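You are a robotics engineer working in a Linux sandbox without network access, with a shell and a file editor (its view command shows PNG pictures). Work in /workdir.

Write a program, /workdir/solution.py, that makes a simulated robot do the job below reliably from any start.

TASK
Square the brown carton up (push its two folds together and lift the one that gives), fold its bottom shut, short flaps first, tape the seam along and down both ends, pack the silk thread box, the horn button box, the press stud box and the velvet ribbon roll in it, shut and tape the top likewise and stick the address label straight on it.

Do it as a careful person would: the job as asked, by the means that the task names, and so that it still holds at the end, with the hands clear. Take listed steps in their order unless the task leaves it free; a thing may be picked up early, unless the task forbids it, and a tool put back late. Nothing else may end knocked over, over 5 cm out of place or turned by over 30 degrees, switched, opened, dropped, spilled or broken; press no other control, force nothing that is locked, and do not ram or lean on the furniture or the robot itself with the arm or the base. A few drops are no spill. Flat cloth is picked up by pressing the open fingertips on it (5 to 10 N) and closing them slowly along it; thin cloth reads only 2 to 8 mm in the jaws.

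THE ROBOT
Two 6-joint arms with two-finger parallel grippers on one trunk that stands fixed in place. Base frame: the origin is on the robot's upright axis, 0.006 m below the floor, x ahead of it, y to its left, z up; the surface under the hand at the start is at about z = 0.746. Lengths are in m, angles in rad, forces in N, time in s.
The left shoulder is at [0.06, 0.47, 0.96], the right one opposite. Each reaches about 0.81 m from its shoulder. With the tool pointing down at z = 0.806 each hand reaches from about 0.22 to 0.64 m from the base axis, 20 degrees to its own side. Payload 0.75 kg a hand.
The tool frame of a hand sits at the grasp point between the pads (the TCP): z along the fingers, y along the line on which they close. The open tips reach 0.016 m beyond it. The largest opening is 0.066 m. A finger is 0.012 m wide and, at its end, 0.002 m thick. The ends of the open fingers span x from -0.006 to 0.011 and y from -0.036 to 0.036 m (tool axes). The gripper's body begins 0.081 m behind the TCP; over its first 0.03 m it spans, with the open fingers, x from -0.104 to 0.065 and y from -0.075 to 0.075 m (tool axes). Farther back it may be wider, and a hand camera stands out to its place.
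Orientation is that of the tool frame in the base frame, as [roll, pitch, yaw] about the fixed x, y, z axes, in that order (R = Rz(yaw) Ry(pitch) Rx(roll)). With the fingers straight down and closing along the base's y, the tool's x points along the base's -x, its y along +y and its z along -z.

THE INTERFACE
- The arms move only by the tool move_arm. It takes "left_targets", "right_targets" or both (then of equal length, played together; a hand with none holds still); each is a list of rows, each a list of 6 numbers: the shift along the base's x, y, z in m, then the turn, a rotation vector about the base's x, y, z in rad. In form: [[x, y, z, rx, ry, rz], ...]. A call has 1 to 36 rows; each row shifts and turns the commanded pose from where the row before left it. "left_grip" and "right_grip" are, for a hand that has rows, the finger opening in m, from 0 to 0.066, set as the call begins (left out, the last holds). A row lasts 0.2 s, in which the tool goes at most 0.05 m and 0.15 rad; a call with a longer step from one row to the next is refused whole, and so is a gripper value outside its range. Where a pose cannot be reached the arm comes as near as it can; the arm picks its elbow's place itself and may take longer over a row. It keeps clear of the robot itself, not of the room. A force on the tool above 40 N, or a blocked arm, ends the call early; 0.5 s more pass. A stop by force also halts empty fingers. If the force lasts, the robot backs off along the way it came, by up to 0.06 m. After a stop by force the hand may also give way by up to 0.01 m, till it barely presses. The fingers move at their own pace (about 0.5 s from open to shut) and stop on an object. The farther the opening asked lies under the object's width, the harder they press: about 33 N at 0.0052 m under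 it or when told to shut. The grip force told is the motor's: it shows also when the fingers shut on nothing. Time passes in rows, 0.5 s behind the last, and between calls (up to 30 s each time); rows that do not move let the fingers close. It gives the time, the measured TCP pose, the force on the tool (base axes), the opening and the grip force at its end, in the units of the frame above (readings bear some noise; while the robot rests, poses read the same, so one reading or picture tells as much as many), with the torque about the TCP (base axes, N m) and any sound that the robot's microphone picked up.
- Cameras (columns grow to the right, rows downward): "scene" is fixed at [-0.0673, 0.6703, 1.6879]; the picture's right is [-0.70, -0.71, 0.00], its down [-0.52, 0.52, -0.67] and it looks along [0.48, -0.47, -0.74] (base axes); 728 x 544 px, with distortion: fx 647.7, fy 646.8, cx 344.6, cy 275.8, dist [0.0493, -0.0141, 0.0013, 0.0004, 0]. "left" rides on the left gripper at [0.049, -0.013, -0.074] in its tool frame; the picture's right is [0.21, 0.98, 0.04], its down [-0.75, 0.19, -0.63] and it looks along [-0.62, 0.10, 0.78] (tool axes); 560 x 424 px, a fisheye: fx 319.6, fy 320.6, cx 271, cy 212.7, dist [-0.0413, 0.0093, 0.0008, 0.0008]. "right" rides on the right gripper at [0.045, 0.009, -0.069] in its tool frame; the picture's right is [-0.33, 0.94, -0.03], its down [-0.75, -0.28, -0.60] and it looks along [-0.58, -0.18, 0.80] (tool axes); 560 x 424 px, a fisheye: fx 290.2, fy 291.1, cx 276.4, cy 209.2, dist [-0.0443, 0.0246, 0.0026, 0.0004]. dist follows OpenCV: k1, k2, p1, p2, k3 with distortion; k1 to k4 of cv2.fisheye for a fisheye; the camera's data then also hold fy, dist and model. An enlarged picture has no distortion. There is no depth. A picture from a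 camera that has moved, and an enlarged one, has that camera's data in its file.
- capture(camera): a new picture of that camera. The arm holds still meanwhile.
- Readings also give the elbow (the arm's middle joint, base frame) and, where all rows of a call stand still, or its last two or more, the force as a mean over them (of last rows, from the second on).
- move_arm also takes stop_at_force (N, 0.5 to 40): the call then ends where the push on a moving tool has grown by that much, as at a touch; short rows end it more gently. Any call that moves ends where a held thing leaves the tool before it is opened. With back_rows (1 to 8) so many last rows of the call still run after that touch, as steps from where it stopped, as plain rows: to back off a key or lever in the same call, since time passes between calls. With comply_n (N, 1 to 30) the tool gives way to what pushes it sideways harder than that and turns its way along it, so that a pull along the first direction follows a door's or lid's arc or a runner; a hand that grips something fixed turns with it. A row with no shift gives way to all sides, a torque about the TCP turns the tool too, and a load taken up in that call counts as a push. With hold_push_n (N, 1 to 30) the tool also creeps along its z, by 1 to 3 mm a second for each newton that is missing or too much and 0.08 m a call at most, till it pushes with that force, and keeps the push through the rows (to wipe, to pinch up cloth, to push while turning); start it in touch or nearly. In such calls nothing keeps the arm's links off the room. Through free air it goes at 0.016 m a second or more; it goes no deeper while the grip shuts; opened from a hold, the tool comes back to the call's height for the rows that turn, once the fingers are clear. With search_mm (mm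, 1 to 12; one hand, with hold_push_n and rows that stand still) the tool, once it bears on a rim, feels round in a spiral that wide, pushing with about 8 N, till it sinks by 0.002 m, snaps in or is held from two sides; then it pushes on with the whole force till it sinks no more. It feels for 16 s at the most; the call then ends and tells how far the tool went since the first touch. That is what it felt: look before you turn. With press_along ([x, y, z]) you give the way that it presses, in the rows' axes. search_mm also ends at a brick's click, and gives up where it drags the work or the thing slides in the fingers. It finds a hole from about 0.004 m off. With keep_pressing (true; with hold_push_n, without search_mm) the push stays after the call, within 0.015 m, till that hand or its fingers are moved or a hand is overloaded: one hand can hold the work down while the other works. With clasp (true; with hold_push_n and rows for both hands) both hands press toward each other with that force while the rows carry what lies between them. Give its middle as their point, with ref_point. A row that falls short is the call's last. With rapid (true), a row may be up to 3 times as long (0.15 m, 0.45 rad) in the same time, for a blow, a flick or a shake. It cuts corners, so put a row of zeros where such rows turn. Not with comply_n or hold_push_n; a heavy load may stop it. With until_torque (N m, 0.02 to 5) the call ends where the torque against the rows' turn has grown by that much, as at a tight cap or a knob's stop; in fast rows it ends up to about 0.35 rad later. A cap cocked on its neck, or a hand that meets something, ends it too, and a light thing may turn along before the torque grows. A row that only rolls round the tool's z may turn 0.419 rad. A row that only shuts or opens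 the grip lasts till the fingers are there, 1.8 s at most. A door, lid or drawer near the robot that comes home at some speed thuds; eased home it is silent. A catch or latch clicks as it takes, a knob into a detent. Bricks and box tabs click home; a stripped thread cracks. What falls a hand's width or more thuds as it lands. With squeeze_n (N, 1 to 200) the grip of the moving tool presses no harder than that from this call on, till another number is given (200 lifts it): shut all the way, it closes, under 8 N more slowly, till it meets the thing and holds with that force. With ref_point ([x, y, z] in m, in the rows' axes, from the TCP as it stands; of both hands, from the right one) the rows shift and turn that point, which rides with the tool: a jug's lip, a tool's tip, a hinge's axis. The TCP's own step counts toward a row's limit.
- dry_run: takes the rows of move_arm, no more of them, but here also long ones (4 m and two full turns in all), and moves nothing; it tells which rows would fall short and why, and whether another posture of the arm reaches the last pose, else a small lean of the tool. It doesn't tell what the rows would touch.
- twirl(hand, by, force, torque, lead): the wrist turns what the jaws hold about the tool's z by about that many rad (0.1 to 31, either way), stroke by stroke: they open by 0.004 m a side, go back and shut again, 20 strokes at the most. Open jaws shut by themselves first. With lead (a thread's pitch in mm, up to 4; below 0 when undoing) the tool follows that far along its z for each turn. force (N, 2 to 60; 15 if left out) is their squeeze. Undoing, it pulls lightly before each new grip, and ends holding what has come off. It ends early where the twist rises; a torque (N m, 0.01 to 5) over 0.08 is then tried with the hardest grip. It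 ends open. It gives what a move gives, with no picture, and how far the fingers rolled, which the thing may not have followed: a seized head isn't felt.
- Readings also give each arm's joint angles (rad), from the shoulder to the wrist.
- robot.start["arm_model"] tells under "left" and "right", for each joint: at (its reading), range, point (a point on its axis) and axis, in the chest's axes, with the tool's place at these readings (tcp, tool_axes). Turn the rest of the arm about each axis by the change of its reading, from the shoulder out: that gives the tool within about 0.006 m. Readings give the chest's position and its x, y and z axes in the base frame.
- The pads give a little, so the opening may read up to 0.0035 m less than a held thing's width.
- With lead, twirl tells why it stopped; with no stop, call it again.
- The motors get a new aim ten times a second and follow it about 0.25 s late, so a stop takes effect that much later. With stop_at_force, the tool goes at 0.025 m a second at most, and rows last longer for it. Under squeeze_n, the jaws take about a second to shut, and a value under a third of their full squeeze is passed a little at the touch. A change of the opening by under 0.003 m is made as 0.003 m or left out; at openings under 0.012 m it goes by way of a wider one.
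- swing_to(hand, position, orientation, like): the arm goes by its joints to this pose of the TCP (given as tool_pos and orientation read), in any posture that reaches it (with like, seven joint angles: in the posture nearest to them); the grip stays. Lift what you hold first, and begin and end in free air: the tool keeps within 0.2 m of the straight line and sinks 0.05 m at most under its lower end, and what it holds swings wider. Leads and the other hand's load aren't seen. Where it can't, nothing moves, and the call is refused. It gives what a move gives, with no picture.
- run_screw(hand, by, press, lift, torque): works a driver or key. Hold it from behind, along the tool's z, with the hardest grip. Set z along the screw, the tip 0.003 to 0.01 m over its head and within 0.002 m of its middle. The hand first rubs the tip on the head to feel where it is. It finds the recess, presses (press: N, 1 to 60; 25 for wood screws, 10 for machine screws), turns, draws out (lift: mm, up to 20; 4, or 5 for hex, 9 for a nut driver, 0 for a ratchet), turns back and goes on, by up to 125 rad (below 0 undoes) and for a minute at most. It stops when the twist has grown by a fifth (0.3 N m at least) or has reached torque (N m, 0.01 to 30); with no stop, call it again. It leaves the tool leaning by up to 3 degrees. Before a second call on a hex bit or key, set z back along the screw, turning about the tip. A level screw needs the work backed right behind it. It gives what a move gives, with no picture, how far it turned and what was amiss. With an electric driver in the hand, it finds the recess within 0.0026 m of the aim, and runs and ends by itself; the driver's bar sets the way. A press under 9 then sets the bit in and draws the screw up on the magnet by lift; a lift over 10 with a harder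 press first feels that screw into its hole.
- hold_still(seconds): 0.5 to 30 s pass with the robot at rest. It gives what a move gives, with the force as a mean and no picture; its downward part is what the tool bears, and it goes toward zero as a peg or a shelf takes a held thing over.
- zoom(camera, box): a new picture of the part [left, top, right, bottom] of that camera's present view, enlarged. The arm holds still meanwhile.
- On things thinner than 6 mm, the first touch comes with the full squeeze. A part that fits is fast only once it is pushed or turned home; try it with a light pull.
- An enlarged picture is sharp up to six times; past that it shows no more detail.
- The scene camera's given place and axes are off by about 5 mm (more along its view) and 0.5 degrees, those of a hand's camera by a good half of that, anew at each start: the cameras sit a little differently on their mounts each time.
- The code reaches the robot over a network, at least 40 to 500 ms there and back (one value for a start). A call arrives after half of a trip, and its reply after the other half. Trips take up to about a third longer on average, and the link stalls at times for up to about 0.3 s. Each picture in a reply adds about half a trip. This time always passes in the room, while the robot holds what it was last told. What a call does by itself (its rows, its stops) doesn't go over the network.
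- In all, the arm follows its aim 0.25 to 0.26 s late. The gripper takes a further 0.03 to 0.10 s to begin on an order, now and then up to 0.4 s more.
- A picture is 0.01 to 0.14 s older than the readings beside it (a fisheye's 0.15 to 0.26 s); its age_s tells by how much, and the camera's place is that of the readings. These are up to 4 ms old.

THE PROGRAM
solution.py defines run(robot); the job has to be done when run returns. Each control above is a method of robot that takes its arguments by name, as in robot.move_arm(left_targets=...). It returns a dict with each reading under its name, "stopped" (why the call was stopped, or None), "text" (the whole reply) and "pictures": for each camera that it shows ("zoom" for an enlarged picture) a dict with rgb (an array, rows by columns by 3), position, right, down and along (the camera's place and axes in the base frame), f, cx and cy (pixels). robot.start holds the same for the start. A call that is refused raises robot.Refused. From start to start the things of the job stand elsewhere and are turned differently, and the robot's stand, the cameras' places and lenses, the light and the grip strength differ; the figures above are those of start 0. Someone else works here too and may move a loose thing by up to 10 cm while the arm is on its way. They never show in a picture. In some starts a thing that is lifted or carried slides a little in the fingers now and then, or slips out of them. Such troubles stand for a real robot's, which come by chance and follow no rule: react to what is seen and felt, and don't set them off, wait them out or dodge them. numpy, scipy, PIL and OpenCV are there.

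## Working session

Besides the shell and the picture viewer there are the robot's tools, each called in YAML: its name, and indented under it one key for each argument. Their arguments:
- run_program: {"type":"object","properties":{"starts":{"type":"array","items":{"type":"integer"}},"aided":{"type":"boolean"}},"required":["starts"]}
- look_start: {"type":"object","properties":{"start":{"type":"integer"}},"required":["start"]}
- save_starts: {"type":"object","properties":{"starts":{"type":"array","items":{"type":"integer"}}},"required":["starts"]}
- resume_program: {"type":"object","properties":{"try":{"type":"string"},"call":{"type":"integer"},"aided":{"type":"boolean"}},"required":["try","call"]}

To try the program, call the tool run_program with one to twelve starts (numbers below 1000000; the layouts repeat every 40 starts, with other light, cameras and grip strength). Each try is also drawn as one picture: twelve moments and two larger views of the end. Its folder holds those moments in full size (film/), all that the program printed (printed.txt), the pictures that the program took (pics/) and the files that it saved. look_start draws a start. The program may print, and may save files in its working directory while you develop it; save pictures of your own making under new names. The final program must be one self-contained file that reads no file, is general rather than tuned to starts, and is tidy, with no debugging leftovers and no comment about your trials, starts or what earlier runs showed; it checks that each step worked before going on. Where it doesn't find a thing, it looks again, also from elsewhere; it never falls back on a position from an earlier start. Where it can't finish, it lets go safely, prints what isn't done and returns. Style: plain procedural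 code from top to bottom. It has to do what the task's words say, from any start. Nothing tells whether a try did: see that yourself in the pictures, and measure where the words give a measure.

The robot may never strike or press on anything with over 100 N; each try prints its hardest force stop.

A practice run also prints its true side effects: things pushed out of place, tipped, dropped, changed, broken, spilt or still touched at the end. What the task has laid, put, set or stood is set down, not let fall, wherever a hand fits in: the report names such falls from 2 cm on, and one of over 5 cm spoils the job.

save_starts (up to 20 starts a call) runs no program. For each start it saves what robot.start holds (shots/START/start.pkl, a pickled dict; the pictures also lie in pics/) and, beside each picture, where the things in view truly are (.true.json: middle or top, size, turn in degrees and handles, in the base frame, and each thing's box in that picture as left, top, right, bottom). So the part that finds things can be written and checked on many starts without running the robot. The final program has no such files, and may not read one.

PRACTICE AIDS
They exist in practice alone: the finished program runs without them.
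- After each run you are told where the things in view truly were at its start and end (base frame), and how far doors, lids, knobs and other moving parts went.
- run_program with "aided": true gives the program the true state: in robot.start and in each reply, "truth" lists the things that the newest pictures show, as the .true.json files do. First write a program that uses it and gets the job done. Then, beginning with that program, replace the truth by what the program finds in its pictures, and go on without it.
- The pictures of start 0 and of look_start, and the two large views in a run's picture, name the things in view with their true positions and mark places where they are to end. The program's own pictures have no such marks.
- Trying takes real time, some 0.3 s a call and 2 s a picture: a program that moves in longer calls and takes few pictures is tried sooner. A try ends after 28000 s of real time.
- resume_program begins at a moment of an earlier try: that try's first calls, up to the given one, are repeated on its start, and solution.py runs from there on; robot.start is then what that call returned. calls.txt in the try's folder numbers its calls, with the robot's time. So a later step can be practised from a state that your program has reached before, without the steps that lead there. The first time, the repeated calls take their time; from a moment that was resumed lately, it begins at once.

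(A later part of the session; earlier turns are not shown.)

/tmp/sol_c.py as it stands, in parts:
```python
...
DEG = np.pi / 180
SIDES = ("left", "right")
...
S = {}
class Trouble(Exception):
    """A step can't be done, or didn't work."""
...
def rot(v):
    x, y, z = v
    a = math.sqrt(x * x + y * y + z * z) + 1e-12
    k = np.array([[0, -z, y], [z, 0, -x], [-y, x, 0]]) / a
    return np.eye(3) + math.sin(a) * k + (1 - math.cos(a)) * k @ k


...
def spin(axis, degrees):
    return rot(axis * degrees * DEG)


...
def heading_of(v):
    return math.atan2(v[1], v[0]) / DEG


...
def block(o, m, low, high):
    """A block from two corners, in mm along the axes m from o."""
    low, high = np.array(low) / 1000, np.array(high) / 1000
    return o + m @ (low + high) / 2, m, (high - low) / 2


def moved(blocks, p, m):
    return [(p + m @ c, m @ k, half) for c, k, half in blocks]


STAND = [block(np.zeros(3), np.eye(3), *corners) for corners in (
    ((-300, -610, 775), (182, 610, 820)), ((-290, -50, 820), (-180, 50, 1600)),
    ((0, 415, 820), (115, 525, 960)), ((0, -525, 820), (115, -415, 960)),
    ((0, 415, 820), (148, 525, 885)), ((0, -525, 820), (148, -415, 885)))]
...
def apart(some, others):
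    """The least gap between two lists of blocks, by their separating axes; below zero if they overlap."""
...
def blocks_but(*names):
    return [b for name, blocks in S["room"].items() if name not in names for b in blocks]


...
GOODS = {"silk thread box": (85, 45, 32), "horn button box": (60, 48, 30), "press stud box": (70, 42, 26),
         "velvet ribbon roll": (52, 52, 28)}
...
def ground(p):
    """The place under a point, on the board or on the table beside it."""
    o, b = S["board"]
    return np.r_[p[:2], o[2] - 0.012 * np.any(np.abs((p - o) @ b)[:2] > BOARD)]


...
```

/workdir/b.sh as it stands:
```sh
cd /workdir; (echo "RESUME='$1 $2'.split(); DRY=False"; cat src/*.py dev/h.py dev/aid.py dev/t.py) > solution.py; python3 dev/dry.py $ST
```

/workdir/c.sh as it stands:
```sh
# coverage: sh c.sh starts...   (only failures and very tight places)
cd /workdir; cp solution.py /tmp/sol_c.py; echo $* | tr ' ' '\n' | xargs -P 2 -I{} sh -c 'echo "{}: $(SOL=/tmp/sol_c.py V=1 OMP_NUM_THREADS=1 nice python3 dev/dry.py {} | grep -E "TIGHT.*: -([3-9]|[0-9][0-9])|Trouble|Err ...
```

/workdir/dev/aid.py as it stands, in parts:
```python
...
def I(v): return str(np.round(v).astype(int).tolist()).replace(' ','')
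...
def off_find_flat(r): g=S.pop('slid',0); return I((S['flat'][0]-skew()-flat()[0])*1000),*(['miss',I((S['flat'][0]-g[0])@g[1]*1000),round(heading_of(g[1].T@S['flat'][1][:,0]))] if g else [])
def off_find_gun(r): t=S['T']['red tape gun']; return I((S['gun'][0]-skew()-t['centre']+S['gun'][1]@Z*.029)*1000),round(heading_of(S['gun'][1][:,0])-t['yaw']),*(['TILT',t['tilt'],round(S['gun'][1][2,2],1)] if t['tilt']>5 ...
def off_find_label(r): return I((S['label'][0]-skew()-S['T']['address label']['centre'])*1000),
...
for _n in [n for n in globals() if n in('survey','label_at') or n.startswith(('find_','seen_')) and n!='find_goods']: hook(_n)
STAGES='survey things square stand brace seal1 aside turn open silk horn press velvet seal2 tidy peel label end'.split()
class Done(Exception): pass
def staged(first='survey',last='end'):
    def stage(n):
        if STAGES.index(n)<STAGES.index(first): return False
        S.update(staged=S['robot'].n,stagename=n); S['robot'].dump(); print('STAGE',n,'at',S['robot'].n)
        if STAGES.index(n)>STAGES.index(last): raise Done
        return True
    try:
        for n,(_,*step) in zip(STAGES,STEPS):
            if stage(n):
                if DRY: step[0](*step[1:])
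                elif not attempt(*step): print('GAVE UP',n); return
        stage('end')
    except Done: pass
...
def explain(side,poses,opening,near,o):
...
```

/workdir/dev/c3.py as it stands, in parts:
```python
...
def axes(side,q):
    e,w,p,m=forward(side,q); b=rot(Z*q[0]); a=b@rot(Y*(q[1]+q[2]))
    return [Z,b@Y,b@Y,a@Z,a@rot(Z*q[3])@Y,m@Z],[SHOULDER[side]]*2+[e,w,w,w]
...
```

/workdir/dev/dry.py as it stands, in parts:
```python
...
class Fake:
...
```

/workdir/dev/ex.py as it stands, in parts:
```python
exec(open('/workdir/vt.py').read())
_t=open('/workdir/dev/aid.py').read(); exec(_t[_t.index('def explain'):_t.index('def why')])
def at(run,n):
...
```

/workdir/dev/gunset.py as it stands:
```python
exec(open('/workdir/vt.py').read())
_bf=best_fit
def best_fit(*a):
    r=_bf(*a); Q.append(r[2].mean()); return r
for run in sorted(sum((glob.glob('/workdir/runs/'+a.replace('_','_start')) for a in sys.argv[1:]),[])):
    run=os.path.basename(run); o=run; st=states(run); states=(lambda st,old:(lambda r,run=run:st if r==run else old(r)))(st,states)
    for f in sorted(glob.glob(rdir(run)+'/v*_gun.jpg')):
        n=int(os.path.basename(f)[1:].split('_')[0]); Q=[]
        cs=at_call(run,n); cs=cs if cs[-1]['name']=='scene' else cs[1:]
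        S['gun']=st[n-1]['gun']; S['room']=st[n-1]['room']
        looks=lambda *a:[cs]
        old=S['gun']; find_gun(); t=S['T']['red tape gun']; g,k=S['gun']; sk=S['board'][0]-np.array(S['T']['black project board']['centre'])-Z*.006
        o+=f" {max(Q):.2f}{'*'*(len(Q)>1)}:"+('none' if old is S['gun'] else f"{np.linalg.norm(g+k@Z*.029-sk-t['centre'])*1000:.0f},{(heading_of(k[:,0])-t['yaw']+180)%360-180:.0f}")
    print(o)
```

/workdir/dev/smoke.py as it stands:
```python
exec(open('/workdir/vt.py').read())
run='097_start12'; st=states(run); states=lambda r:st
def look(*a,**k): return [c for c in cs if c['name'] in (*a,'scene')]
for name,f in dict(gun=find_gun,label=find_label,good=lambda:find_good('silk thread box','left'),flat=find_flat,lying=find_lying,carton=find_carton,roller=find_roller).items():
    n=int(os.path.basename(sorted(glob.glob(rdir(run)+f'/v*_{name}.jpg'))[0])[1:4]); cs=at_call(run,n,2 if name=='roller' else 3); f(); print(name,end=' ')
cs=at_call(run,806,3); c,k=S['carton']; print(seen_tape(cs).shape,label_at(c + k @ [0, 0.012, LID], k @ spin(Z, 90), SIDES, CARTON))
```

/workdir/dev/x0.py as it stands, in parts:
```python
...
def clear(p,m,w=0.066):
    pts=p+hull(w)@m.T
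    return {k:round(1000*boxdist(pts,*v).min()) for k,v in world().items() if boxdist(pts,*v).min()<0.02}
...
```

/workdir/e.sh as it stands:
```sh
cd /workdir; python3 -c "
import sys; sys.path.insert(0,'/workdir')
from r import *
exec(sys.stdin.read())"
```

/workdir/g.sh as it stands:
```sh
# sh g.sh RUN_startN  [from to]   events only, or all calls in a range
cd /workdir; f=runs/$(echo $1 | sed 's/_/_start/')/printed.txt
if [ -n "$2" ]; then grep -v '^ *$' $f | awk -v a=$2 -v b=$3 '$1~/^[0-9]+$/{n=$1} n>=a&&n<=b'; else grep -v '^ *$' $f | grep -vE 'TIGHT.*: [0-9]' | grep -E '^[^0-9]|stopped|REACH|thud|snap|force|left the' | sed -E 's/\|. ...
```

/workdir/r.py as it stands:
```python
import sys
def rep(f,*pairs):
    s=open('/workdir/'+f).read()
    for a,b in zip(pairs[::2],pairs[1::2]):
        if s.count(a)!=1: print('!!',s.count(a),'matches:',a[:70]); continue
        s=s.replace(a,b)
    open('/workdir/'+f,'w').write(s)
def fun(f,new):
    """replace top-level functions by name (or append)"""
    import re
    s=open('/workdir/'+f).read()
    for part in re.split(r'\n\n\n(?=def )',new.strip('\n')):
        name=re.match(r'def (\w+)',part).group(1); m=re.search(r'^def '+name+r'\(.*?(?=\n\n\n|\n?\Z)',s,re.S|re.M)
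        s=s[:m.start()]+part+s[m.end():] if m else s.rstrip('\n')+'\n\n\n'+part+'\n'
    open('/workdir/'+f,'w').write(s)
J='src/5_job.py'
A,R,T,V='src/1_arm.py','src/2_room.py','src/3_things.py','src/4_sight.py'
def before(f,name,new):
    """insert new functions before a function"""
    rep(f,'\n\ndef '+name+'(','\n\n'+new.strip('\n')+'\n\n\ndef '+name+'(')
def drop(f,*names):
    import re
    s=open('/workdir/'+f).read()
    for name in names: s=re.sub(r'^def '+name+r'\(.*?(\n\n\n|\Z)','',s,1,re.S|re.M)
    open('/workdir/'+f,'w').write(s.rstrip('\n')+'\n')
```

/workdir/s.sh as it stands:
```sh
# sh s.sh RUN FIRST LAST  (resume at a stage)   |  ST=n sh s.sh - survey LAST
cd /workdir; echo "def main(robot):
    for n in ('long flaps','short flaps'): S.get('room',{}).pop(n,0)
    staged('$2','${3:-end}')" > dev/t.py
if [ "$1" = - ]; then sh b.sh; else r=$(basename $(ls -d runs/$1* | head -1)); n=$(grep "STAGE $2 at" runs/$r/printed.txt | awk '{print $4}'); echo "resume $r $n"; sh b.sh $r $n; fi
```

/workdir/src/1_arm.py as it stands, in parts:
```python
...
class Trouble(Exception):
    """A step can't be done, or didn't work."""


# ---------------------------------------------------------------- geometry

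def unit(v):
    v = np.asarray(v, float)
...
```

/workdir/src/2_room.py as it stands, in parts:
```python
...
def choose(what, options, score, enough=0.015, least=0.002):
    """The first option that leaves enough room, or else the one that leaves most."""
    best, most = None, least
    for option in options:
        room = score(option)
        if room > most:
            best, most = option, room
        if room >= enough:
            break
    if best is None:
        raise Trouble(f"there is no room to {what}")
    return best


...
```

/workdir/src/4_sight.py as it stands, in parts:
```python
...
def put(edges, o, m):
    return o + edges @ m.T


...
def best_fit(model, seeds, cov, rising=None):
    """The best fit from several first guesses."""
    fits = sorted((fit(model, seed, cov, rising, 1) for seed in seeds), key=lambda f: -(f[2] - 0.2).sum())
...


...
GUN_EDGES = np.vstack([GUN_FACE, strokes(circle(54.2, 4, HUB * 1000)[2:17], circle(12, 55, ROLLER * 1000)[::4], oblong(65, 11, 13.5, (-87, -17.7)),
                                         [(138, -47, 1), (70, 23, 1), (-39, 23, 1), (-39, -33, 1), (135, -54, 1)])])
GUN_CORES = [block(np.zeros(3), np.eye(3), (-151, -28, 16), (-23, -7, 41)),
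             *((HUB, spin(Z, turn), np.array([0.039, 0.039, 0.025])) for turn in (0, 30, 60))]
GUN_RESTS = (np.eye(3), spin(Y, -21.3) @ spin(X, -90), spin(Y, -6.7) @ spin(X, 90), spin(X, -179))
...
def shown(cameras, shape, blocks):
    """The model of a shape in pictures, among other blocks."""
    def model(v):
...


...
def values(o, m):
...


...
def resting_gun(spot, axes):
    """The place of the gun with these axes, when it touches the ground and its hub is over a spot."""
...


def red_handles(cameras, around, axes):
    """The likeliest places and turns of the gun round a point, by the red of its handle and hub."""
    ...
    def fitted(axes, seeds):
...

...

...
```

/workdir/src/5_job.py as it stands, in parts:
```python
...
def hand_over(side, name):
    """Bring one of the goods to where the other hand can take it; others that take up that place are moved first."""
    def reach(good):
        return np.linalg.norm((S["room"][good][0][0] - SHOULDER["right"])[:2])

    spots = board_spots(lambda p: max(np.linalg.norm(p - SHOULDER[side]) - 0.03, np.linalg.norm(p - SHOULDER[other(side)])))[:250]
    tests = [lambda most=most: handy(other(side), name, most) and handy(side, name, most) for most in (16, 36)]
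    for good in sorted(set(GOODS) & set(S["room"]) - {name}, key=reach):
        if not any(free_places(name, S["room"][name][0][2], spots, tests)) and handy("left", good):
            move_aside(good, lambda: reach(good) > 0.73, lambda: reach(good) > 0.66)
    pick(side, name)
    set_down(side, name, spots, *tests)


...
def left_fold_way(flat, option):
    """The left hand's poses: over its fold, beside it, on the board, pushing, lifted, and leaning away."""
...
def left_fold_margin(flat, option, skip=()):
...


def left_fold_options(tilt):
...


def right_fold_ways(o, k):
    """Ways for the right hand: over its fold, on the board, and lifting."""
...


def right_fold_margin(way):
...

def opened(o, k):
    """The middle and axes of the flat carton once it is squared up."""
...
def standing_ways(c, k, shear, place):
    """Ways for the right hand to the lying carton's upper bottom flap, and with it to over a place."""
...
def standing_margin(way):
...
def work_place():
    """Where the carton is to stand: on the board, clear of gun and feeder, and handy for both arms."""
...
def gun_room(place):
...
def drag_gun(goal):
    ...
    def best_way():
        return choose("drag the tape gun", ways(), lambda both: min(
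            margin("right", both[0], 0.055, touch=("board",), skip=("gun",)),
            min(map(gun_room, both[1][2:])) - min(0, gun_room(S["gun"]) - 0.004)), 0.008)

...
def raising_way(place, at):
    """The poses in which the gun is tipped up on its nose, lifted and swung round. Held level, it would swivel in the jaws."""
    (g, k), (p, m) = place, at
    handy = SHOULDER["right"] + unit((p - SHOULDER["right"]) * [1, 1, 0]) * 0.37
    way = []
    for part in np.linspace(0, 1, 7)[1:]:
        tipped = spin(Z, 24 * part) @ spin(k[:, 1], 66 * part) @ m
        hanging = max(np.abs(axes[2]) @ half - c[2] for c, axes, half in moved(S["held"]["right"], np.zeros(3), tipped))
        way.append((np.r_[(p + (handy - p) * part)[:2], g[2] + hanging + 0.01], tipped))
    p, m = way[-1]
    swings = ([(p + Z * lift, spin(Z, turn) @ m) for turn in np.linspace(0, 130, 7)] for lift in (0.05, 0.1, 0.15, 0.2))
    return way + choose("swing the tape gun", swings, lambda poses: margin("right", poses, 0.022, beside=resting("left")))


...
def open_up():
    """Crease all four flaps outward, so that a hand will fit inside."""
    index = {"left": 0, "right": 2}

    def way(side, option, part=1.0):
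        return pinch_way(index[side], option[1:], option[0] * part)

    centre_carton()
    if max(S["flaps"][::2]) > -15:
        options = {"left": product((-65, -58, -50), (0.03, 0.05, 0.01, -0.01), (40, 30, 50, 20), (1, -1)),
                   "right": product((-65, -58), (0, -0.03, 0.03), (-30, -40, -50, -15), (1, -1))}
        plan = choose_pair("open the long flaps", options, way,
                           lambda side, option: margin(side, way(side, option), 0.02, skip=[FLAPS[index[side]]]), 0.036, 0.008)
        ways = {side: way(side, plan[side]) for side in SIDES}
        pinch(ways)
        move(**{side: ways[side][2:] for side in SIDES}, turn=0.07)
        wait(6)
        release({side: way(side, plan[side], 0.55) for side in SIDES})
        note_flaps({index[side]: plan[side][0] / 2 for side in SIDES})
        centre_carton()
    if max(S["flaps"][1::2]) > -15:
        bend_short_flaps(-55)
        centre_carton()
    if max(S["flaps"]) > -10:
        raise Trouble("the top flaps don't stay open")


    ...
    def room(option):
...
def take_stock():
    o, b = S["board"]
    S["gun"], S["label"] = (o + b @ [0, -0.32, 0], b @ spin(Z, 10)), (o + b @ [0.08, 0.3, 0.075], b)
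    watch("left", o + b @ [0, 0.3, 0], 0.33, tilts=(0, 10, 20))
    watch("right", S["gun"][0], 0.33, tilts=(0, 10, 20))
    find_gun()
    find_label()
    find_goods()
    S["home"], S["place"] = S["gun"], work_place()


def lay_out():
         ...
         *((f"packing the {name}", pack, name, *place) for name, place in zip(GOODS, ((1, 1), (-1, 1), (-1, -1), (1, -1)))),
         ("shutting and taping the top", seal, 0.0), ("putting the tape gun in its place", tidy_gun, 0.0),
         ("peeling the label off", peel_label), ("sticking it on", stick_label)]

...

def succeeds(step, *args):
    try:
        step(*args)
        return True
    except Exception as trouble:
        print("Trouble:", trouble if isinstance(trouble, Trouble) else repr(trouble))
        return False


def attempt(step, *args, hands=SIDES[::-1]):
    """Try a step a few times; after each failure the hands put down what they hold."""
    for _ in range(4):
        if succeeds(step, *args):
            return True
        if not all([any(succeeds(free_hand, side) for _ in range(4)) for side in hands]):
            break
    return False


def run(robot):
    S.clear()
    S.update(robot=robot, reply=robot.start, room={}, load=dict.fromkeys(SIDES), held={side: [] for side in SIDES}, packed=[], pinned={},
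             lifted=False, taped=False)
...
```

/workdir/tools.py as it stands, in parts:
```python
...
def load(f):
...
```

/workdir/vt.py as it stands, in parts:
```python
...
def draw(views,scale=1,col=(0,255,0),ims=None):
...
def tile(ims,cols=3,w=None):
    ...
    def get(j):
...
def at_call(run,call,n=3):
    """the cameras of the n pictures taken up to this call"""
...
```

```bash
cd /workdir; C=250 sh g.sh 108_11 470 595 | sed -E 's/\| .* g\[/g[/; s/ e\[[-0-9 ]*\]//' | grep -E 'g\[|gun|Trou|True|False' | head -50
```

```text
474 R[217 -559 962] F[6 -2 3] g65.8 g[488,-649,801] y158 t90 
 gun q0.47/404 [-2,0,1] 0 TILT 90 0.0 
 DRAG gun [-20,-4,-50] -159
 gun q0.51/385 [-2,2,1] 0 TILT 90 0.0 
491 R[563 -680 776] F[6 -3 10] g33.7 g[488,-648,801] y159 t90 
492 R[558 -697 803] F[-9 8 4] g33.7 g[483,-658,802] y160 t154 
493 R[558 -697 803] F[-7 7 2] g54.9 g[478,-665,790] y161 t171 
494 R[520 -734 859] F[-3 2 -4] g54.7 g[475,-682,779] y157 t175 
 File "solution.py", line 2491, in drag_gun
 File "solution.py", line 1829, in drag_gun
 File "solution.py", line 1007, in find_gun
<run_path>.Trouble: the tape gun can't be found
```

```bash
cd /workdir; ls runs/108_start11/*.jpg; cat > /tmp/a.py <<'EOF'
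exec(open('/workdir/vt.py').read())
ims=[]
for n in (498,503,508,513):
    cs=at_call('108_start11',n); t=S['T']['red tape gun']; g,k=S['gun']; axes=GUN_RESTS[3]
    def shape(v):
        place = resting_gun(v[:3], rot(Z * v[3]) @ rot([*v[4:],0]) @ axes)
        return put(GUN_EDGES, *place), moved(GUN_CORES, *place)
    model=shown(cs,shape,blocks_but('leaflet','board','gun'))
    v,_,f=best_fit(model,[np.r_[s,0,0] for s in red_handles(cs,ground(g),axes)],np.diag([0.015, 0.015, 0.004, 0.1,.06,.06]) ** 2)
    print(f.mean(),len(f),v[2]-S['board'][0][2],v[3:]/DEG,t); ims+=draw(model(v))[1:]
tile(ims[:6],3,480)
EOF
python3 /tmp/a.py
```

```text
runs/108_start11/v483_gun.jpg
runs/108_start11/v488_gun.jpg
runs/108_start11/v513_gun.jpg
0.5377068532992269 366 -0.0016917891286524211 [157.47  -2.68  -4.25] {'name': 'red tape gun', 'centre': [0.475, -0.682, 0.779], 'size': [0.307, 0.125, 0.058], 'yaw': 157.0, 'tilt': 175, 'foot_top_z': [0.737, 0.821], 'handles': [[0.554, -0.734, 0.772]]}
0.5649708545350454 440 -0.002098491296648297 [157.3   -2.81  -4.26] {'name': 'red tape gun', 'centre': [0.475, -0.682, 0.779], 'size': [0.307, 0.125, 0.058], 'yaw': 157.0, 'tilt': 175, 'foot_top_z': [0.737, 0.821], 'handles': [[0.554, -0.734, 0.772]]}
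0.5915892287672326 443 -0.0013956313317179392 [157.04  -3.16  -4.54] {'name': 'red tape gun', 'centre': [0.475, -0.682, 0.779], 'size': [0.307, 0.125, 0.058], 'yaw': 157.0, 'tilt': 175, 'foot_top_z': [0.737, 0.821], 'handles': [[0.554, -0.734, 0.772]]}
0.5852343203132626 412 -0.0007738916638763138 [157.21  -3.11  -3.6 ] {'name': 'red tape gun', 'centre': [0.475, -0.682, 0.779], 'size': [0.307, 0.125, 0.058], 'yaw': 157.0, 'tilt': 175, 'foot_top_z': [0.737, 0.821], 'handles': [[0.554, -0.734, 0.772]]}
```

View /workdir/pics/m.png

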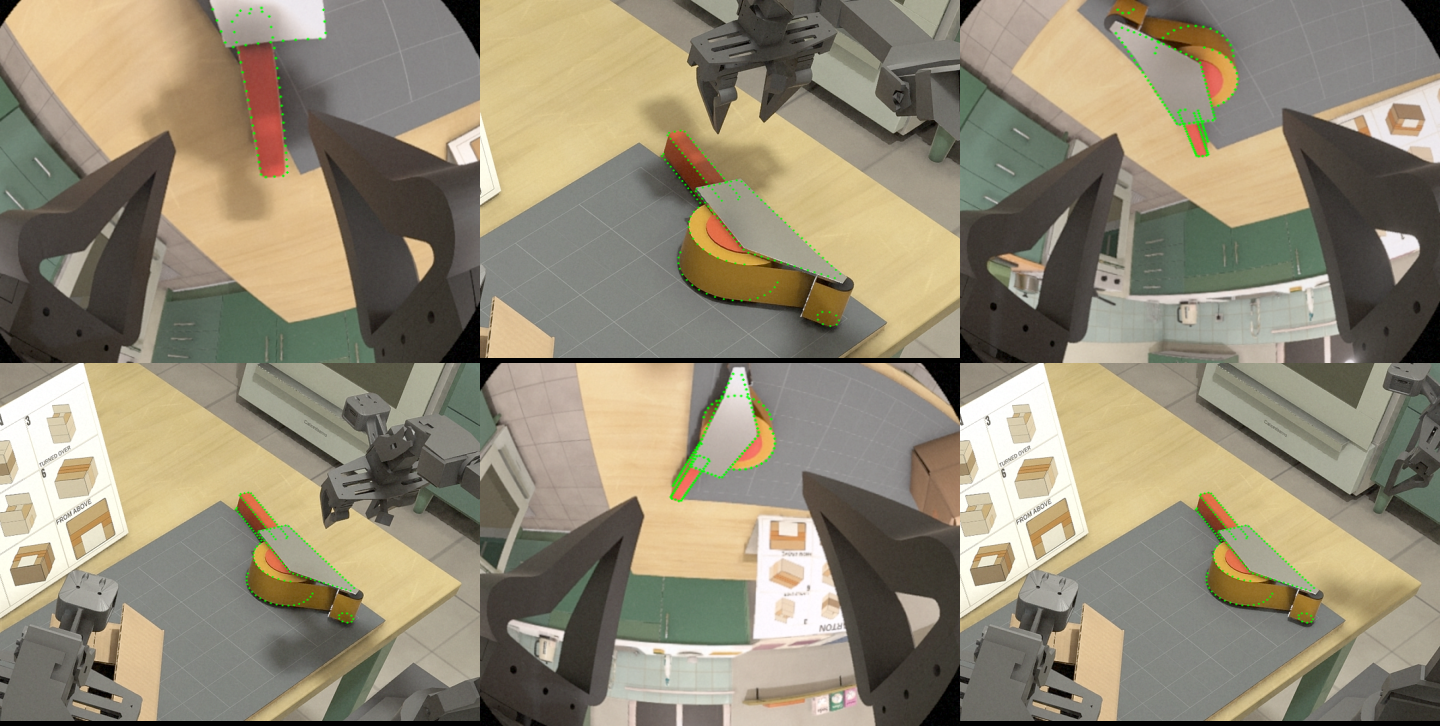

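```bash
cd /workdir; sh e.sh <<'EOF'
rep(V,'spin(X, -179))','spin(Y, -4.3) @ spin(X, -179.9))',
'''    def fitted(axes, seeds):''','''    def fitted(axes, seeds, tilt):''',
'resting_gun(v[:3], rot(Z * v[3]) @ axes)\n            return','resting_gun(v[:3], rot(Z * v[3]) @ rot([*v[4:], 0]) @ axes)\n            return',
'''blocks_but("leaflet", "board", "gun")), seeds, np.diag([0.015, 0.015, 0.002, 0.1]) ** 2)''','''blocks_but("leaflet", "board", "gun")), [np.r_[seed, 0, 0] for seed in seeds],
                               np.diag([0.015, 0.015, 0.002, 0.1, tilt, tilt]) ** 2)''',
'fitted(np.eye(3), [values(hub, k)])','fitted(np.eye(3), [values(hub, k)], 0.001)',
'red_handles(cameras, hub, axes))','red_handles(cameras, hub, axes), 0.05)',
'found.mean() < 0.62','found.mean() < 0.58','found.mean() > 0.47','found.mean() > 0.45')
EOF
cat > dev/t.py <<'EOF'
def main(robot):
    S['tn']=2
    print(succeeds(tidy_gun,0.0))
EOF
V=1 sh b.sh 108_start11 494 | grep -v '^ *$' | grep -v '^[0-9]'| cut -c1-150; python3 dev/gunset.py 101_11 096_12 108_11 107_11
```

```text
DRAG gun [-6,27,-56] 151
   TIGHT drag the tape gun: 5 (2s)
   TIGHT drag the tape gun: 5 (2s)
   DRAG gun [16,2,-63] -180
   DRAG gun [-10,-23,0] -126
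True
END 517 1117
096_start12 0.70:2,0 0.65:3,0 0.66:3,-1 0.65:3,-0 0.66:3,-0 0.70*:4,-1 0.68*:4,-1 0.73*:3,-0 0.71*:4,-0 0.70*:3,-0 0.74*:3,-0
101_start11 0.69:3,0 0.72:2,1 0.58*:2,-1 0.61*:2,-1 0.60*:2,-1 0.59*:2,-1 0.59*:2,-1 0.59*:2,-0 0.59*:2,-0 0.59*:2,-0 0.61*:3,-0 0.59*:2,-0 0.60*:2,-0 0.58*:2,-0
107_start11 0.54*:2,-0 0.52*:2,-0 0.67:2,-0 0.64:2,-0 0.59*:2,-0
108_start11 0.47*:1,1 0.51*:1,-0 0.58*:1,0
```

resume_program:
  try: "108_start11"
  call: 494
  aided: true

```text
start 11: the program ran to its end; ended at 1149 s after 53 calls; force stops 0; side effects: none; picture: runs/109_start11/film.png
truly, at the start (base frame, m): brown carton middle [0.49, -0.23, 0.754], turned -93.0 degrees; silk thread box middle [0.4, -0.07, 0.768], turned 95.0 degrees; brown carton inside top [0.445, -0.228, 0.831], turned -93.0 degrees; horn button box middle [0.366, 0.032, 0.767], turned -133.0 degrees; press stud box middle [0.514, 0.115, 0.765], turned -155.0 degrees; velvet ribbon roll middle [0.438, 0.015, 0.766], turned 25.0 degrees; address label middle [0.575, -0.009, 0.827], turned -93.0 degrees; brown carton back bottom flap middle [0.395, -0.376, 0.763], turned to 0.0 degrees (shut 90.0, open 0.0); brown carton front bottom flap middle [0.401, -0.226, 0.754], turned to 0.0 degrees (shut 90.0, open 0.0); brown carton left bottom flap middle [0.406, -0.196, 0.76], turned to 0.0 degrees (shut 90.0, open 0.0); brown carton back wall middle [0.483, -0.38, 0.763], turned to 178.0 degrees (shut 90.0, open 0.0); black project board middle [0.482, -0.305, 0.746], turned -93.0 degrees; brown carton left wall middle [0.491, -0.2, 0.76], turned to 2.0 degrees (shut 90.0, open 0.0); brown carton back top flap middle [0.572, -0.384, 0.763], turned to 0.0 degrees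 (shut 90.0, open 0.0); brown carton left top flap middle [0.576, -0.204, 0.76], turned to 0.0 degrees (shut 90.0, open 0.0); brown carton front top flap middle [0.579, -0.234, 0.754], turned to 0.0 degrees (shut 90.0, open 0.0)
truly, at the end (base frame, m): brown carton middle [0.343, -0.213, 0.879], turned -51.0 degrees; silk thread box middle [0.355, 0.188, 0.756], turned 180.0 degrees; brown carton inside top [0.403, -0.165, 0.923], turned -51.0 degrees; horn button box middle [0.366, 0.033, 0.767], turned -133.0 degrees; press stud box middle [0.514, 0.115, 0.765], turned -155.0 degrees; velvet ribbon roll middle [0.439, 0.015, 0.766], turned 25.0 degrees; address label middle [0.575, -0.009, 0.827], turned -93.0 degrees; red tape gun middle [0.478, -0.626, 0.781], turned 8.0 degrees; black project board middle [0.482, -0.305, 0.746], turned -93.0 degrees; brown carton left bottom flap middle [0.361, -0.113, 0.927], turned to 87.8 degrees (shut 90.0, open 0.0); brown carton right wall middle [0.471, -0.249, 0.879], turned to 89.1 degrees (shut 90.0, open 0.0); brown carton right top flap middle [0.471, -0.249, 0.794], turned to 0.2 degrees (shut 90.0, open 0.0); brown carton left wall middle [0.337, -0.083, 0.879], turned to 89.1 degrees (shut 90.0, open 0.0); brown carton back bottom flap middle [0.441, -0.138, 0.953], turned to 52.4 degrees (shut 90.0, open 0.0); brown carton right bottom flap middle [0.447, -0.219, 0.927], turned to 87.8 degrees (shut 90.0, open 0.0); brown carton front bottom flap middle [0.367, -0.194, 0.952], turned to 53.2 degrees (shut 90.0, open 0.0)
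truly, parts that move: brown carton back bottom flap turns from 90 (shut) to 0 (open) degrees: 0 at the start, 0 to 52.5 on the way, 52.4 at the end; brown carton front bottom flap turns from 90 (shut) to 0 (open) degrees: 0 at the start, 0 to 53.2 on the way, 53.2 at the end; brown carton left bottom flap turns from 90 (shut) to 0 (open) degrees: 0 at the start, 0 to 87.9 on the way, 87.8 at the end; brown carton back wall turns from 90 (shut) to 0 (open) degrees: 178 at the start, 91 to 178 on the way, 91 at the end; brown carton left wall turns from 90 (shut) to 0 (open) degrees: 2 at the start, 2 to 89.1 on the way, 89.1 at the end; brown carton back top flap turns from 90 (shut) to 0 (open) degrees: 0 at the start, 0 to 0 on the way, 0 at the end; brown carton left top flap turns from 90 (shut) to 0 (open) degrees: 0 at the start, 0 to 0 on the way, 0 at the end; brown carton front top flap turns from 90 (shut) to 0 (open) degrees: 0 at the start, 0 to 1.4 on the way, 1.4 at the end
```

```bash
cd /workdir; C=250 sh g.sh 109_11 470 695 | sed -E 's/\| .* g\[/g[/; s/ e\[[-0-9 ]*\]//' | grep -E 'g\[|gun|Trou|True|False' | head -50
```

```text
 gun q0.53/446 [0,0,1] 1 TILT 175 -1.0 
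 DRAG gun [0,57,-57] 150
 gun q0.55/373 [0,0,1] 1 TILT 175 -1.0 
507 R[515 -721 765] F[4 -2 7] g21.9 g[474,-682,779] y158 t175 
508 R[523 -709 832] F[-12 2 5] g21.8 g[480,-674,818] y157 t102 
509 R[523 -709 833] F[-13 2 4] g54.7 g[482,-664,814] y154 t90 
510 R[541 -657 876] F[6 -2 -3] g54.7 g[542,-667,798] y166 t90 
 gun q0.48/446 [0,0,4] 0 TILT 90 0.0 
 DRAG gun [-71,13,-50] -159
 gun q0.50/404 [-1,0,4] -1 TILT 90 0.0 
522 R[621 -690 777] F[-16 7 3] g33.7 g[543,-668,798] y166 t90 
523 R[628 -672 802] F[-9 0 2] g33.7 g[545,-655,799] y160 t26 
524 R[628 -673 803] F[-10 -1 4] g54.7 g[546,-647,789] y157 t8 
525 R[606 -622 855] F[-12 4 0] g54.7 g[539,-637,781] y165 t0 
 gun q0.58/452 [0,-1,0] 0 
 DRAG gun [-62,12,0] -157
 gun q0.58/476 [-1,-1,0] 0 
539 R[593 -637 769] F[4 -1 3] g21.8 g[539,-637,781] y164 t0 
541 R[421 -652 770] F[8 -5 -5] g21.8 g[478,-625,781] y8 t0 
542 R[422 -651 770] F[2 -2 -4] g54.7 g[478,-626,781] y8 t0 
 gun q0.59/432 [-1,1,0] 1 
True
```

```bash
cd /workdir; sh e.sh <<'EOF'
rep(J,'''         ("shutting and taping the top", seal, 0.0), ("putting the tape gun in its place", tidy_gun, 0.0),
         ("peeling the label off", peel_label), ("sticking it on", stick_label)]''','''         ("shutting and taping the top", seal, 0.0), ("peeling the label off", peel_label), ("sticking it on", stick_label),
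         ("putting the tape gun in its place", tidy_gun, 0.0)]''')
rep('dev/aid.py','seal2 tidy peel label end','seal2 peel label tidy end')
EOF
ST=12 sh s.sh - survey end; cat w.sh dev/cramp.py; python3 - <<'EOF'
exec(open('/workdir/vt.py').read())
for s in range(20):
    T={}
    for f in glob.glob(f'/workdir/shots/{s}/pics/*.true.json'):
        t=json.load(open(f)); T.update({x['name']:x for x in (t if isinstance(t,list) else t['things'])})
    b=T['black project board']; y=b['yaw']+90; c=np.array(b['centre'])
    print(s,(c[:2]*1000).round(),y,((c@spin(Z,y))[:2]*1000).round())
EOF
```

```text
END 417 1132
cd /workdir; W=1 V=1 python3 dev/dry.py $1 | grep -E 'WHY|TIGHT|Trouble|Error|STAGE|File' | grep -vE ' in (run|main|staged|job|choose)' | sed -E 's/ +/ /g' | tail -${2:-12} | cut -c1-260
exec(open('/workdir/dev/ex.py').read())
import re
g=np.random.default_rng(int(sys.argv[1])); tot=bad=0
for run in sys.argv[2:]:
    n0=int(re.search(r'STAGE silk at (\d+)',open(rdir(run.replace('_','_start'))+'/printed.txt').read())[1]); at(run,n0); o,b=S['board']; room=dict(S['room'])
    for i,name in enumerate(GOODS):
        for rep in range(5):
            S['room']={k:v for k,v in room.items() if k not in list(GOODS)[:i]}; c,k,h=room[name][0]
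            for _ in range(200):
                p=c+spin(Z,g.uniform(0,360))@X*g.uniform(.04,.1); S['room'][name]=[(p,k@spin(Z,g.uniform(-20,20)),h)]
                if apart(S['room'][name],blocks_but(name,'board'))>0.003 and np.all(np.abs((p-o)@b)[:2]<BOARD-0.02): break
            else: continue
            best=-1
            for side in SIDES:
                for a in grasps(name):
                    m=grasp_margin(side,name,a)
                    if m>best: best,ba,bs=m,a,side
                    if best>0.004: break
            tot+=1
            if best<0.002: bad+=1; print(run,name[:5],np.round((p-o)@b*1000)[:2],round(best*1000),ex(bs,from_above(*ba),0.066,touch=('board',name))[-45:])
print(bad,'of',tot)
0 [ 469. -283.] 0.0 [ 469. -283.]
1 [ 419. -157.] -11.0 [441. -74.]
2 [ 420. -164.] 0.0 [ 420. -164.]
3 [ 522. -234.] 2.0 [ 514. -252.]
4 [ 483. -283.] -5.0 [ 506. -240.]
5 [483. -93.] 12.0 [ 453. -191.]
6 [ 469. -148.] -12.0 [490. -47.]
7 [ 450. -178.] -6.0 [ 466. -130.]
8 [ 485. -198.] 7.0 [ 457. -256.]
9 [ 441. -153.] -3.0 [ 448. -130.]
10 [ 464. -194.] -1.0 [ 467. -186.]
11 [ 482. -305.] -3.0 [ 497. -279.]
12 [ 403. -207.] -10.0 [ 433. -134.]
13 [ 390. -405.] -15.0 [ 482. -290.]
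14 [ 479. -331.] -5.0 [ 506. -288.]
15 [ 482. -172.] -13.0 [508. -59.]
16 [ 479. -136.] 2.0 [ 474. -153.]
17 [ 504. -105.] 14.0 [ 464. -224.]
18 [ 456. -226.] 1.0 [ 452. -234.]
19 [ 458. -123.] 13.0 [ 419. -223.]
```

```bash
cd /workdir; cat dev/ex.py; cat > dev/flatwhy.py <<'EOF'
import sys,os
src=open('/workdir/dev/dry.py').read().split("o=io.StringIO()")[0]; exec(src)
G['DRY']=True; G['lead']=lambda *a:np.zeros(6); G['main']=lambda r:G['staged']('survey','things')
for n in sys.argv[1:]:
    S.clear()
    with contextlib.redirect_stdout(io.StringIO()): run(Fake(int(n)))
    o,b=S['board']; print(n,I(o*1000),round(heading_of(b[:,0])),'place',I(S['place'][0]*1000),round(heading_of(S['place'][1][:,0]))); R=[]
    for x,y,turn in product(np.arange(-0.12, 0.06, 0.03), np.arange(0.09, 0.36, 0.045), (0, 12, -12, 24,-24)):
        fl=(o + b @ [x, y, 0], b @ spin(Z, turn))
        a=apart([block(*fl, (-126, -362, 0), (126, 0, 150))], STAND + S["room"]["feeder"] + S["room"]["gun"])-.015
        if a<0: continue
        l=max((left_fold_margin(fl,op,GOODS),op) for op in left_fold_options(30)[::1]); r=max(((right_fold_margin(w),w) for w in right_fold_ways(*fl)),key=lambda t:t[0]); s=max(((standing_margin(w),w) for w in standing_ways(*opened(*fl),0,S['place'])),key=lambda t:t[0])
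        R.append((min(l[0]-.008,0)+min(r[0]-.005,0)+min(s[0]-.003,0),x,y,turn,l,r,s,fl))
    for t,x,y,turn,l,r,s,fl in sorted(R,key=lambda r:-r[0])[:4]:
        w=''
        if l[0]<.008: w+=' L:'+explain('left',left_fold_way(fl,l[1]),0,None,dict(touch=('board','walls'),skip=GOODS))[1].split(']')[1]
        if r[0]<.005: w+=' R:'+explain('right',r[1],0,None,dict(touch=('board',),skip=('walls',*GOODS)))[1].split(']')[1]
        if s[0]<.003: w+=' S:'+explain('right',s[1],0.04,None,dict(skip=('walls',)))[1].split(']')[1]
        print('  ',round(x*1000),round(y*1000),turn,I(np.array([l[0],r[0],s[0]])*1000),w[:150])
EOF
python3 dev/flatwhy.py 113 149 152 > /tmp/a.txt & python3 dev/flatwhy.py 118 119 141; wait; cat /tmp/a.txt
```

```text
exec(open('/workdir/vt.py').read())
_t=open('/workdir/dev/aid.py').read(); exec(_t[_t.index('def explain'):_t.index('def why')])
def at(run,n):
    S.update(states(run.replace('_','_start'))[n]); note_errors(S['errors'])
def ex(side,poses,opening=0.0,near=None,**o): return explain(side,poses,opening,near,o)[1]
118 [556,-134,746] 13 place [462,-151,872] 27
   -120 90 -12 [26,54,-1000]  S: (-1.5,1.4,1.2) . . . . . . . . . . far641 q2=0.30:-6
   -120 90 -24 [27,55,-1000]  S: (-1.3,1.6,1.0) robot:10 . . . . . . . . q2=0.48:12 far641 q2=0.30:-6
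   -120 135 0 [33,32,-1000]  S: (-1.8,1.3,1.2) . . . . . . . . . q2=0.47:11 far641 q2=0.30:-6
   -120 135 12 [33,18,-1000]  S: (-2.3,1.3,1.4) . . . . . . . . . q2=0.46:10 far641 q2=0.30:-6
119 [519,-59,745] 14 place [445,-154,870] 28
   -120 90 -12 [38,46,-1000]  S: (-1.4,1.5,1.0) robot:8 . . . . . . . . . far626 (-0.0,1.6,-1.4)
   -120 135 0 [38,32,-1000]  S: (-1.7,1.3,1.1) robot:8 . . . . . . . . . far626 (-0.0,1.6,-1.4)
   -120 135 12 [29,18,-1000]  S: (-2.0,1.2,1.3) . . . . . . . . . . far626 (-0.0,1.6,-1.4)
   -120 135 -12 [38,53,-1000]  S: (-1.4,1.5,0.9) robot:8 . . . . . . . . . far626 (-0.0,1.6,-1.4)
141 [550,-229,745] 7 place [447,-166,871] 27
   -30 180 0 [16,20,1]  S: q3=2.91:9 q3=2.95:5 q3=2.98:2 . . . . . . . . q2=0.37:1 (0.7,1.5,1.4)
   0 180 0 [9,16,1]  S: (2.8,0.8,-1.4) . q3=2.92:8 . . . . . . . . q2=0.37:1 (0.7,1.5,1.4)
   -120 135 12 [11,18,1]  S: (2.1,1.0,-1.2) . . . . . . . . . . q2=0.37:1 (0.7,1.5,1.4)
   -120 180 12 [27,16,1]  S: (2.4,1.0,-1.3) . . . . . . . . . . q2=0.37:1 (0.7,1.5,1.4)
113 [362,-349,754] -13 place [351,-239,879] 38
   -60 180 12 [8,11,32] 
   -30 180 12 [-1000,6,32]  L: q5=-3.13:-13 q5=3.13:-13 q5=3.13:-13 far619 far641 q5=-3.13:-13 q5=-3.14:-14
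   0 180 0 [-1000,7,32]  L: far615 far627 far628 far645 far666 . label:2
   0 180 12 [-1000,6,32]  L: q5=-3.09:-9 far618 far618 far639 far660 q5=-3.07:-7 q5=-3.05:-5
149 [379,-331,756] -13 place [368,-221,882] 39
   -120 315 12 [38,43,35] 
   -90 180 12 [21,15,35] 
   -90 180 24 [18,14,35] 
   -60 180 12 [16,12,35] 
152 [395,-345,752] -8 place [349,-212,878] 42
   -120 315 12 [38,55,31] 
   -90 180 12 [13,16,31] 
   -90 180 24 [4,14,31]  L: (-0.1,0.7,0.2) robot:7 robot:4 q1=1.12:9 q2=0.40:4 . q1=0.78:11
   -90 135 12 [-1000,16,31]  L: q5=2.91:9 q1=1.33:-12 q1=1.38:-17 far628 far649 . (0.4,0.4,2.7)
```

```bash
cd /workdir; sh e.sh <<'EOF'
rep(J,'''    for tilt in (23, 26, 30):
        if suits''','''    for tilt, spare, aside in ((23, 12, 0), (26, 12, 0), (30, 12, 0), (26, 12, 0.06), (26, 12, 0.12), (30, 6, 0.06), (30, 0, 0.06)):
        if suits''',
'k @ by * 0.012, k)','k @ by * spare / 1000, k)',
'''standing_ways(*opened(*flat), 0, S["place"])))''','''standing_ways(*opened(*flat), 0, beside_place(aside))))''',
'''    goal, axes = S["place"]
    places = ((goal - axes[:, 1] * back, axes @ spin(Z, turn)) for turn, back in product((0, -12, 12), (0, 0.025, 0.05)))
''','''    places = (beside_place(aside, turn) for aside, turn in product((0, 0.03, 0.06, 0.09, 0.12), (0, -12, 12)))
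''')
before(J,'flat_place','''def beside_place(aside, turn=0):
    return S["place"][0] - S["board"][1][:, 1] * aside, S["place"][1] @ spin(Z, turn)
''')
EOF
ST=12 sh s.sh - survey end; time SW=-4 sh c.sh 113 118 119 136 141 147 149 152 156 158 | cut -c1-200
```

```text
END 417 1132
Still running in the background as job /tmp/bash_jobs.1000/c56982c076b6 (pid 27300).
```

```bash
cd /workdir; cat /tmp/bash_jobs.1000/c56982c076b6/stdout; (sh w.sh 105 7 > /tmp/a.txt; sh w.sh 142 5 >> /tmp/a.txt) & sh w.sh 110 6; sh w.sh 126 5; wait; cat /tmp/a.txt
```

```text
END 417 1132
113: [362,-349,748] -13; 
118: [556,-134,740] 13; [square] there is no place to square the carton up; 
119: [519,-59,739] 14; 
136: [362,-344,743] -11; 
141: [550,-229,739] 7; [open] open the long flaps; 
147: [532,-76,746] 15; [square] there is no place to square the carton up; 
149: [379,-331,750] -13; 
152: [395,-345,746] -8; 
156: [357,-345,737] -11; [seal2] fold the far flap; 
158: [532,-86,747] 14; [turn] turn the carton over; 
 WHY r z[-0.34 -0.37 -0.87] q4=2.21:-5 q4=2.05:11 near flap:-2 near flap:-9 walls:-5 . (-0.2,1.1,0.4)
 WHY r z[-0.34 -0.37 -0.87] q4=2.42:-26 q4=2.23:-7 . . . . (-0.2,1.3,0.3)
 WHY r z[-0.34 -0.37 -0.87] walls:-22 walls:-21 walls:-19 walls:-31 walls:-5 . (-0.2,0.8,0.5)
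Trouble: there is no room to swing the tape gun
 File "/workdir/solution.py", line 2267, in seal
Trouble: the tape gun can't be taken
 File "/workdir/solution.py", line 1354, in hand_over
 File "/workdir/solution.py", line 2500, in move_aside
 File "/workdir/solution.py", line 1365, in move_aside
 File "/workdir/solution.py", line 1332, in set_down
Trouble: there is no room to set the horn button box down
 WHY l z[ 0.35 -0.68 -0.64] (-0.5,0.4,-2.6) left flap:-2 left flap:-2 left flap:1 left flap:4 left flap:5 left flap:8 . . q1=1.12:9
 WHY l z[ 0.35 -0.68 -0.64] (-0.5,0.4,-2.6) left flap:-2 left flap:-2 left flap:3 left flap:5 left flap:6 . . q1=1.13:8 q1=1.21:-0
 WHY r z[ 0.29 -0.57 -0.77] (-0.6,1.7,-0.9) . . . . . . . . robot:11
 WHY r z[ 0.12 -0.23 -0.97] q3=2.89:11 . . . . . . . . (1.1,-1.0,1.1)
 WHY r z[ 0.35 -0.68 -0.64] (-0.7,1.9,-0.9) left flap:11 left flap:11 left flap:12 . . . . . (-1.2,1.4,0.5)
 File "/workdir/solution.py", line 2042, in open_up
Trouble: there is no room to open the long flaps
 File "/workdir/solution.py", line 2294, in tidy_gun
 File "/workdir/solution.py", line 2495, in drag_gun
 File "/workdir/solution.py", line 1821, in drag_gun
 File "/workdir/solution.py", line 1816, in best_way
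Trouble: there is no room to drag the tape gun
```

```bash
cd /workdir; sh e.sh <<'EOF'
rep(J,'min(0, gun_room(S["gun"]) - 0.004))','min(0.004, gun_room(S["gun"]), gun_room(goal)) + 0.004)',
'''    swings = ([(p + Z * lift, spin(Z, turn) @ m) for turn in np.linspace(0, 130, 7)] for lift in (0.05, 0.1, 0.15, 0.2))''',
'''    swings = ([(p + Z * lift - Y * aside, spin(Z, turn) @ m) for turn in np.linspace(0, 130, 7)]
              for aside, lift in product((0, 0.06, 0.12), (0.05, 0.1, 0.15, 0.2)))''',
'lambda: reach(good) > 0.66)','lambda: reach(good) > 0.66, lambda: True)',
'product((-65, -58, -50), (0.03, 0.05, 0.01, -0.01), (40, 30, 50, 20), (1, -1))','product((-65, -58, -50, -44), (0.03, 0.05, 0.01, -0.01, 0.02), (40, 30, 50, 20, 35), (1, -1))',
'''    S["home"], S["place"] = S["gun"], work_place()
''','''    S["home"], S["place"] = S["gun"], work_place()
    S["other places"] = [beside_place(*by) for by in ((-0.045, 0), (0.045, 0), (0, 12), (0, -12))]
''')
fun(J,'''def succeeds(step, *args):
    try:
        step(*args)
        return True
    except Exception as trouble:
        print("Trouble:", trouble if isinstance(trouble, Trouble) else repr(trouble))
        S["cramped"] = isinstance(trouble, Cramped)
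        return False


def attempt(step, *args, hands=SIDES[::-1]):
    """Try a step a few times. After each failure the hands put down what they hold;
    if they lacked room, the carton is given another work place."""
    for _ in range(5):
        if succeeds(step, *args):
            return True
        if S["cramped"] and "carton" in S and "left" in hands:
            S["place"], *S["other places"] = *S["other places"], S["place"]
        if not all([any(succeeds(free_hand, side) for _ in range(4)) for side in hands]):
            break
    return False
''')
rep(A,'''didn't work."""
''','''didn't work."""


class Cramped(Trouble):
    """No way of doing a step leaves the arms room."""
''')
rep(R,'raise Trouble(f"there is no room','raise Cramped(f"there is no room')
rep('dev/aid.py',"if DRY: step[0](*step[1:])","if DRY and not os.environ.get('AT'): step[0](*step[1:])")
rep('c.sh','V=1','AT=1 V=1','|DRAG','|DRAG|GAVE')
EOF
python3 dev/smoke.py; ST=12 sh s.sh - survey end; (SW=-4 sh c.sh 105 110 126 141 142 156 158 $(seq 160 199) > /tmp/cov.txt 2>&1 &)
```

```text
gun label good flat lying carton roller (15,) 0.01581221324861088
END 417 1132
```

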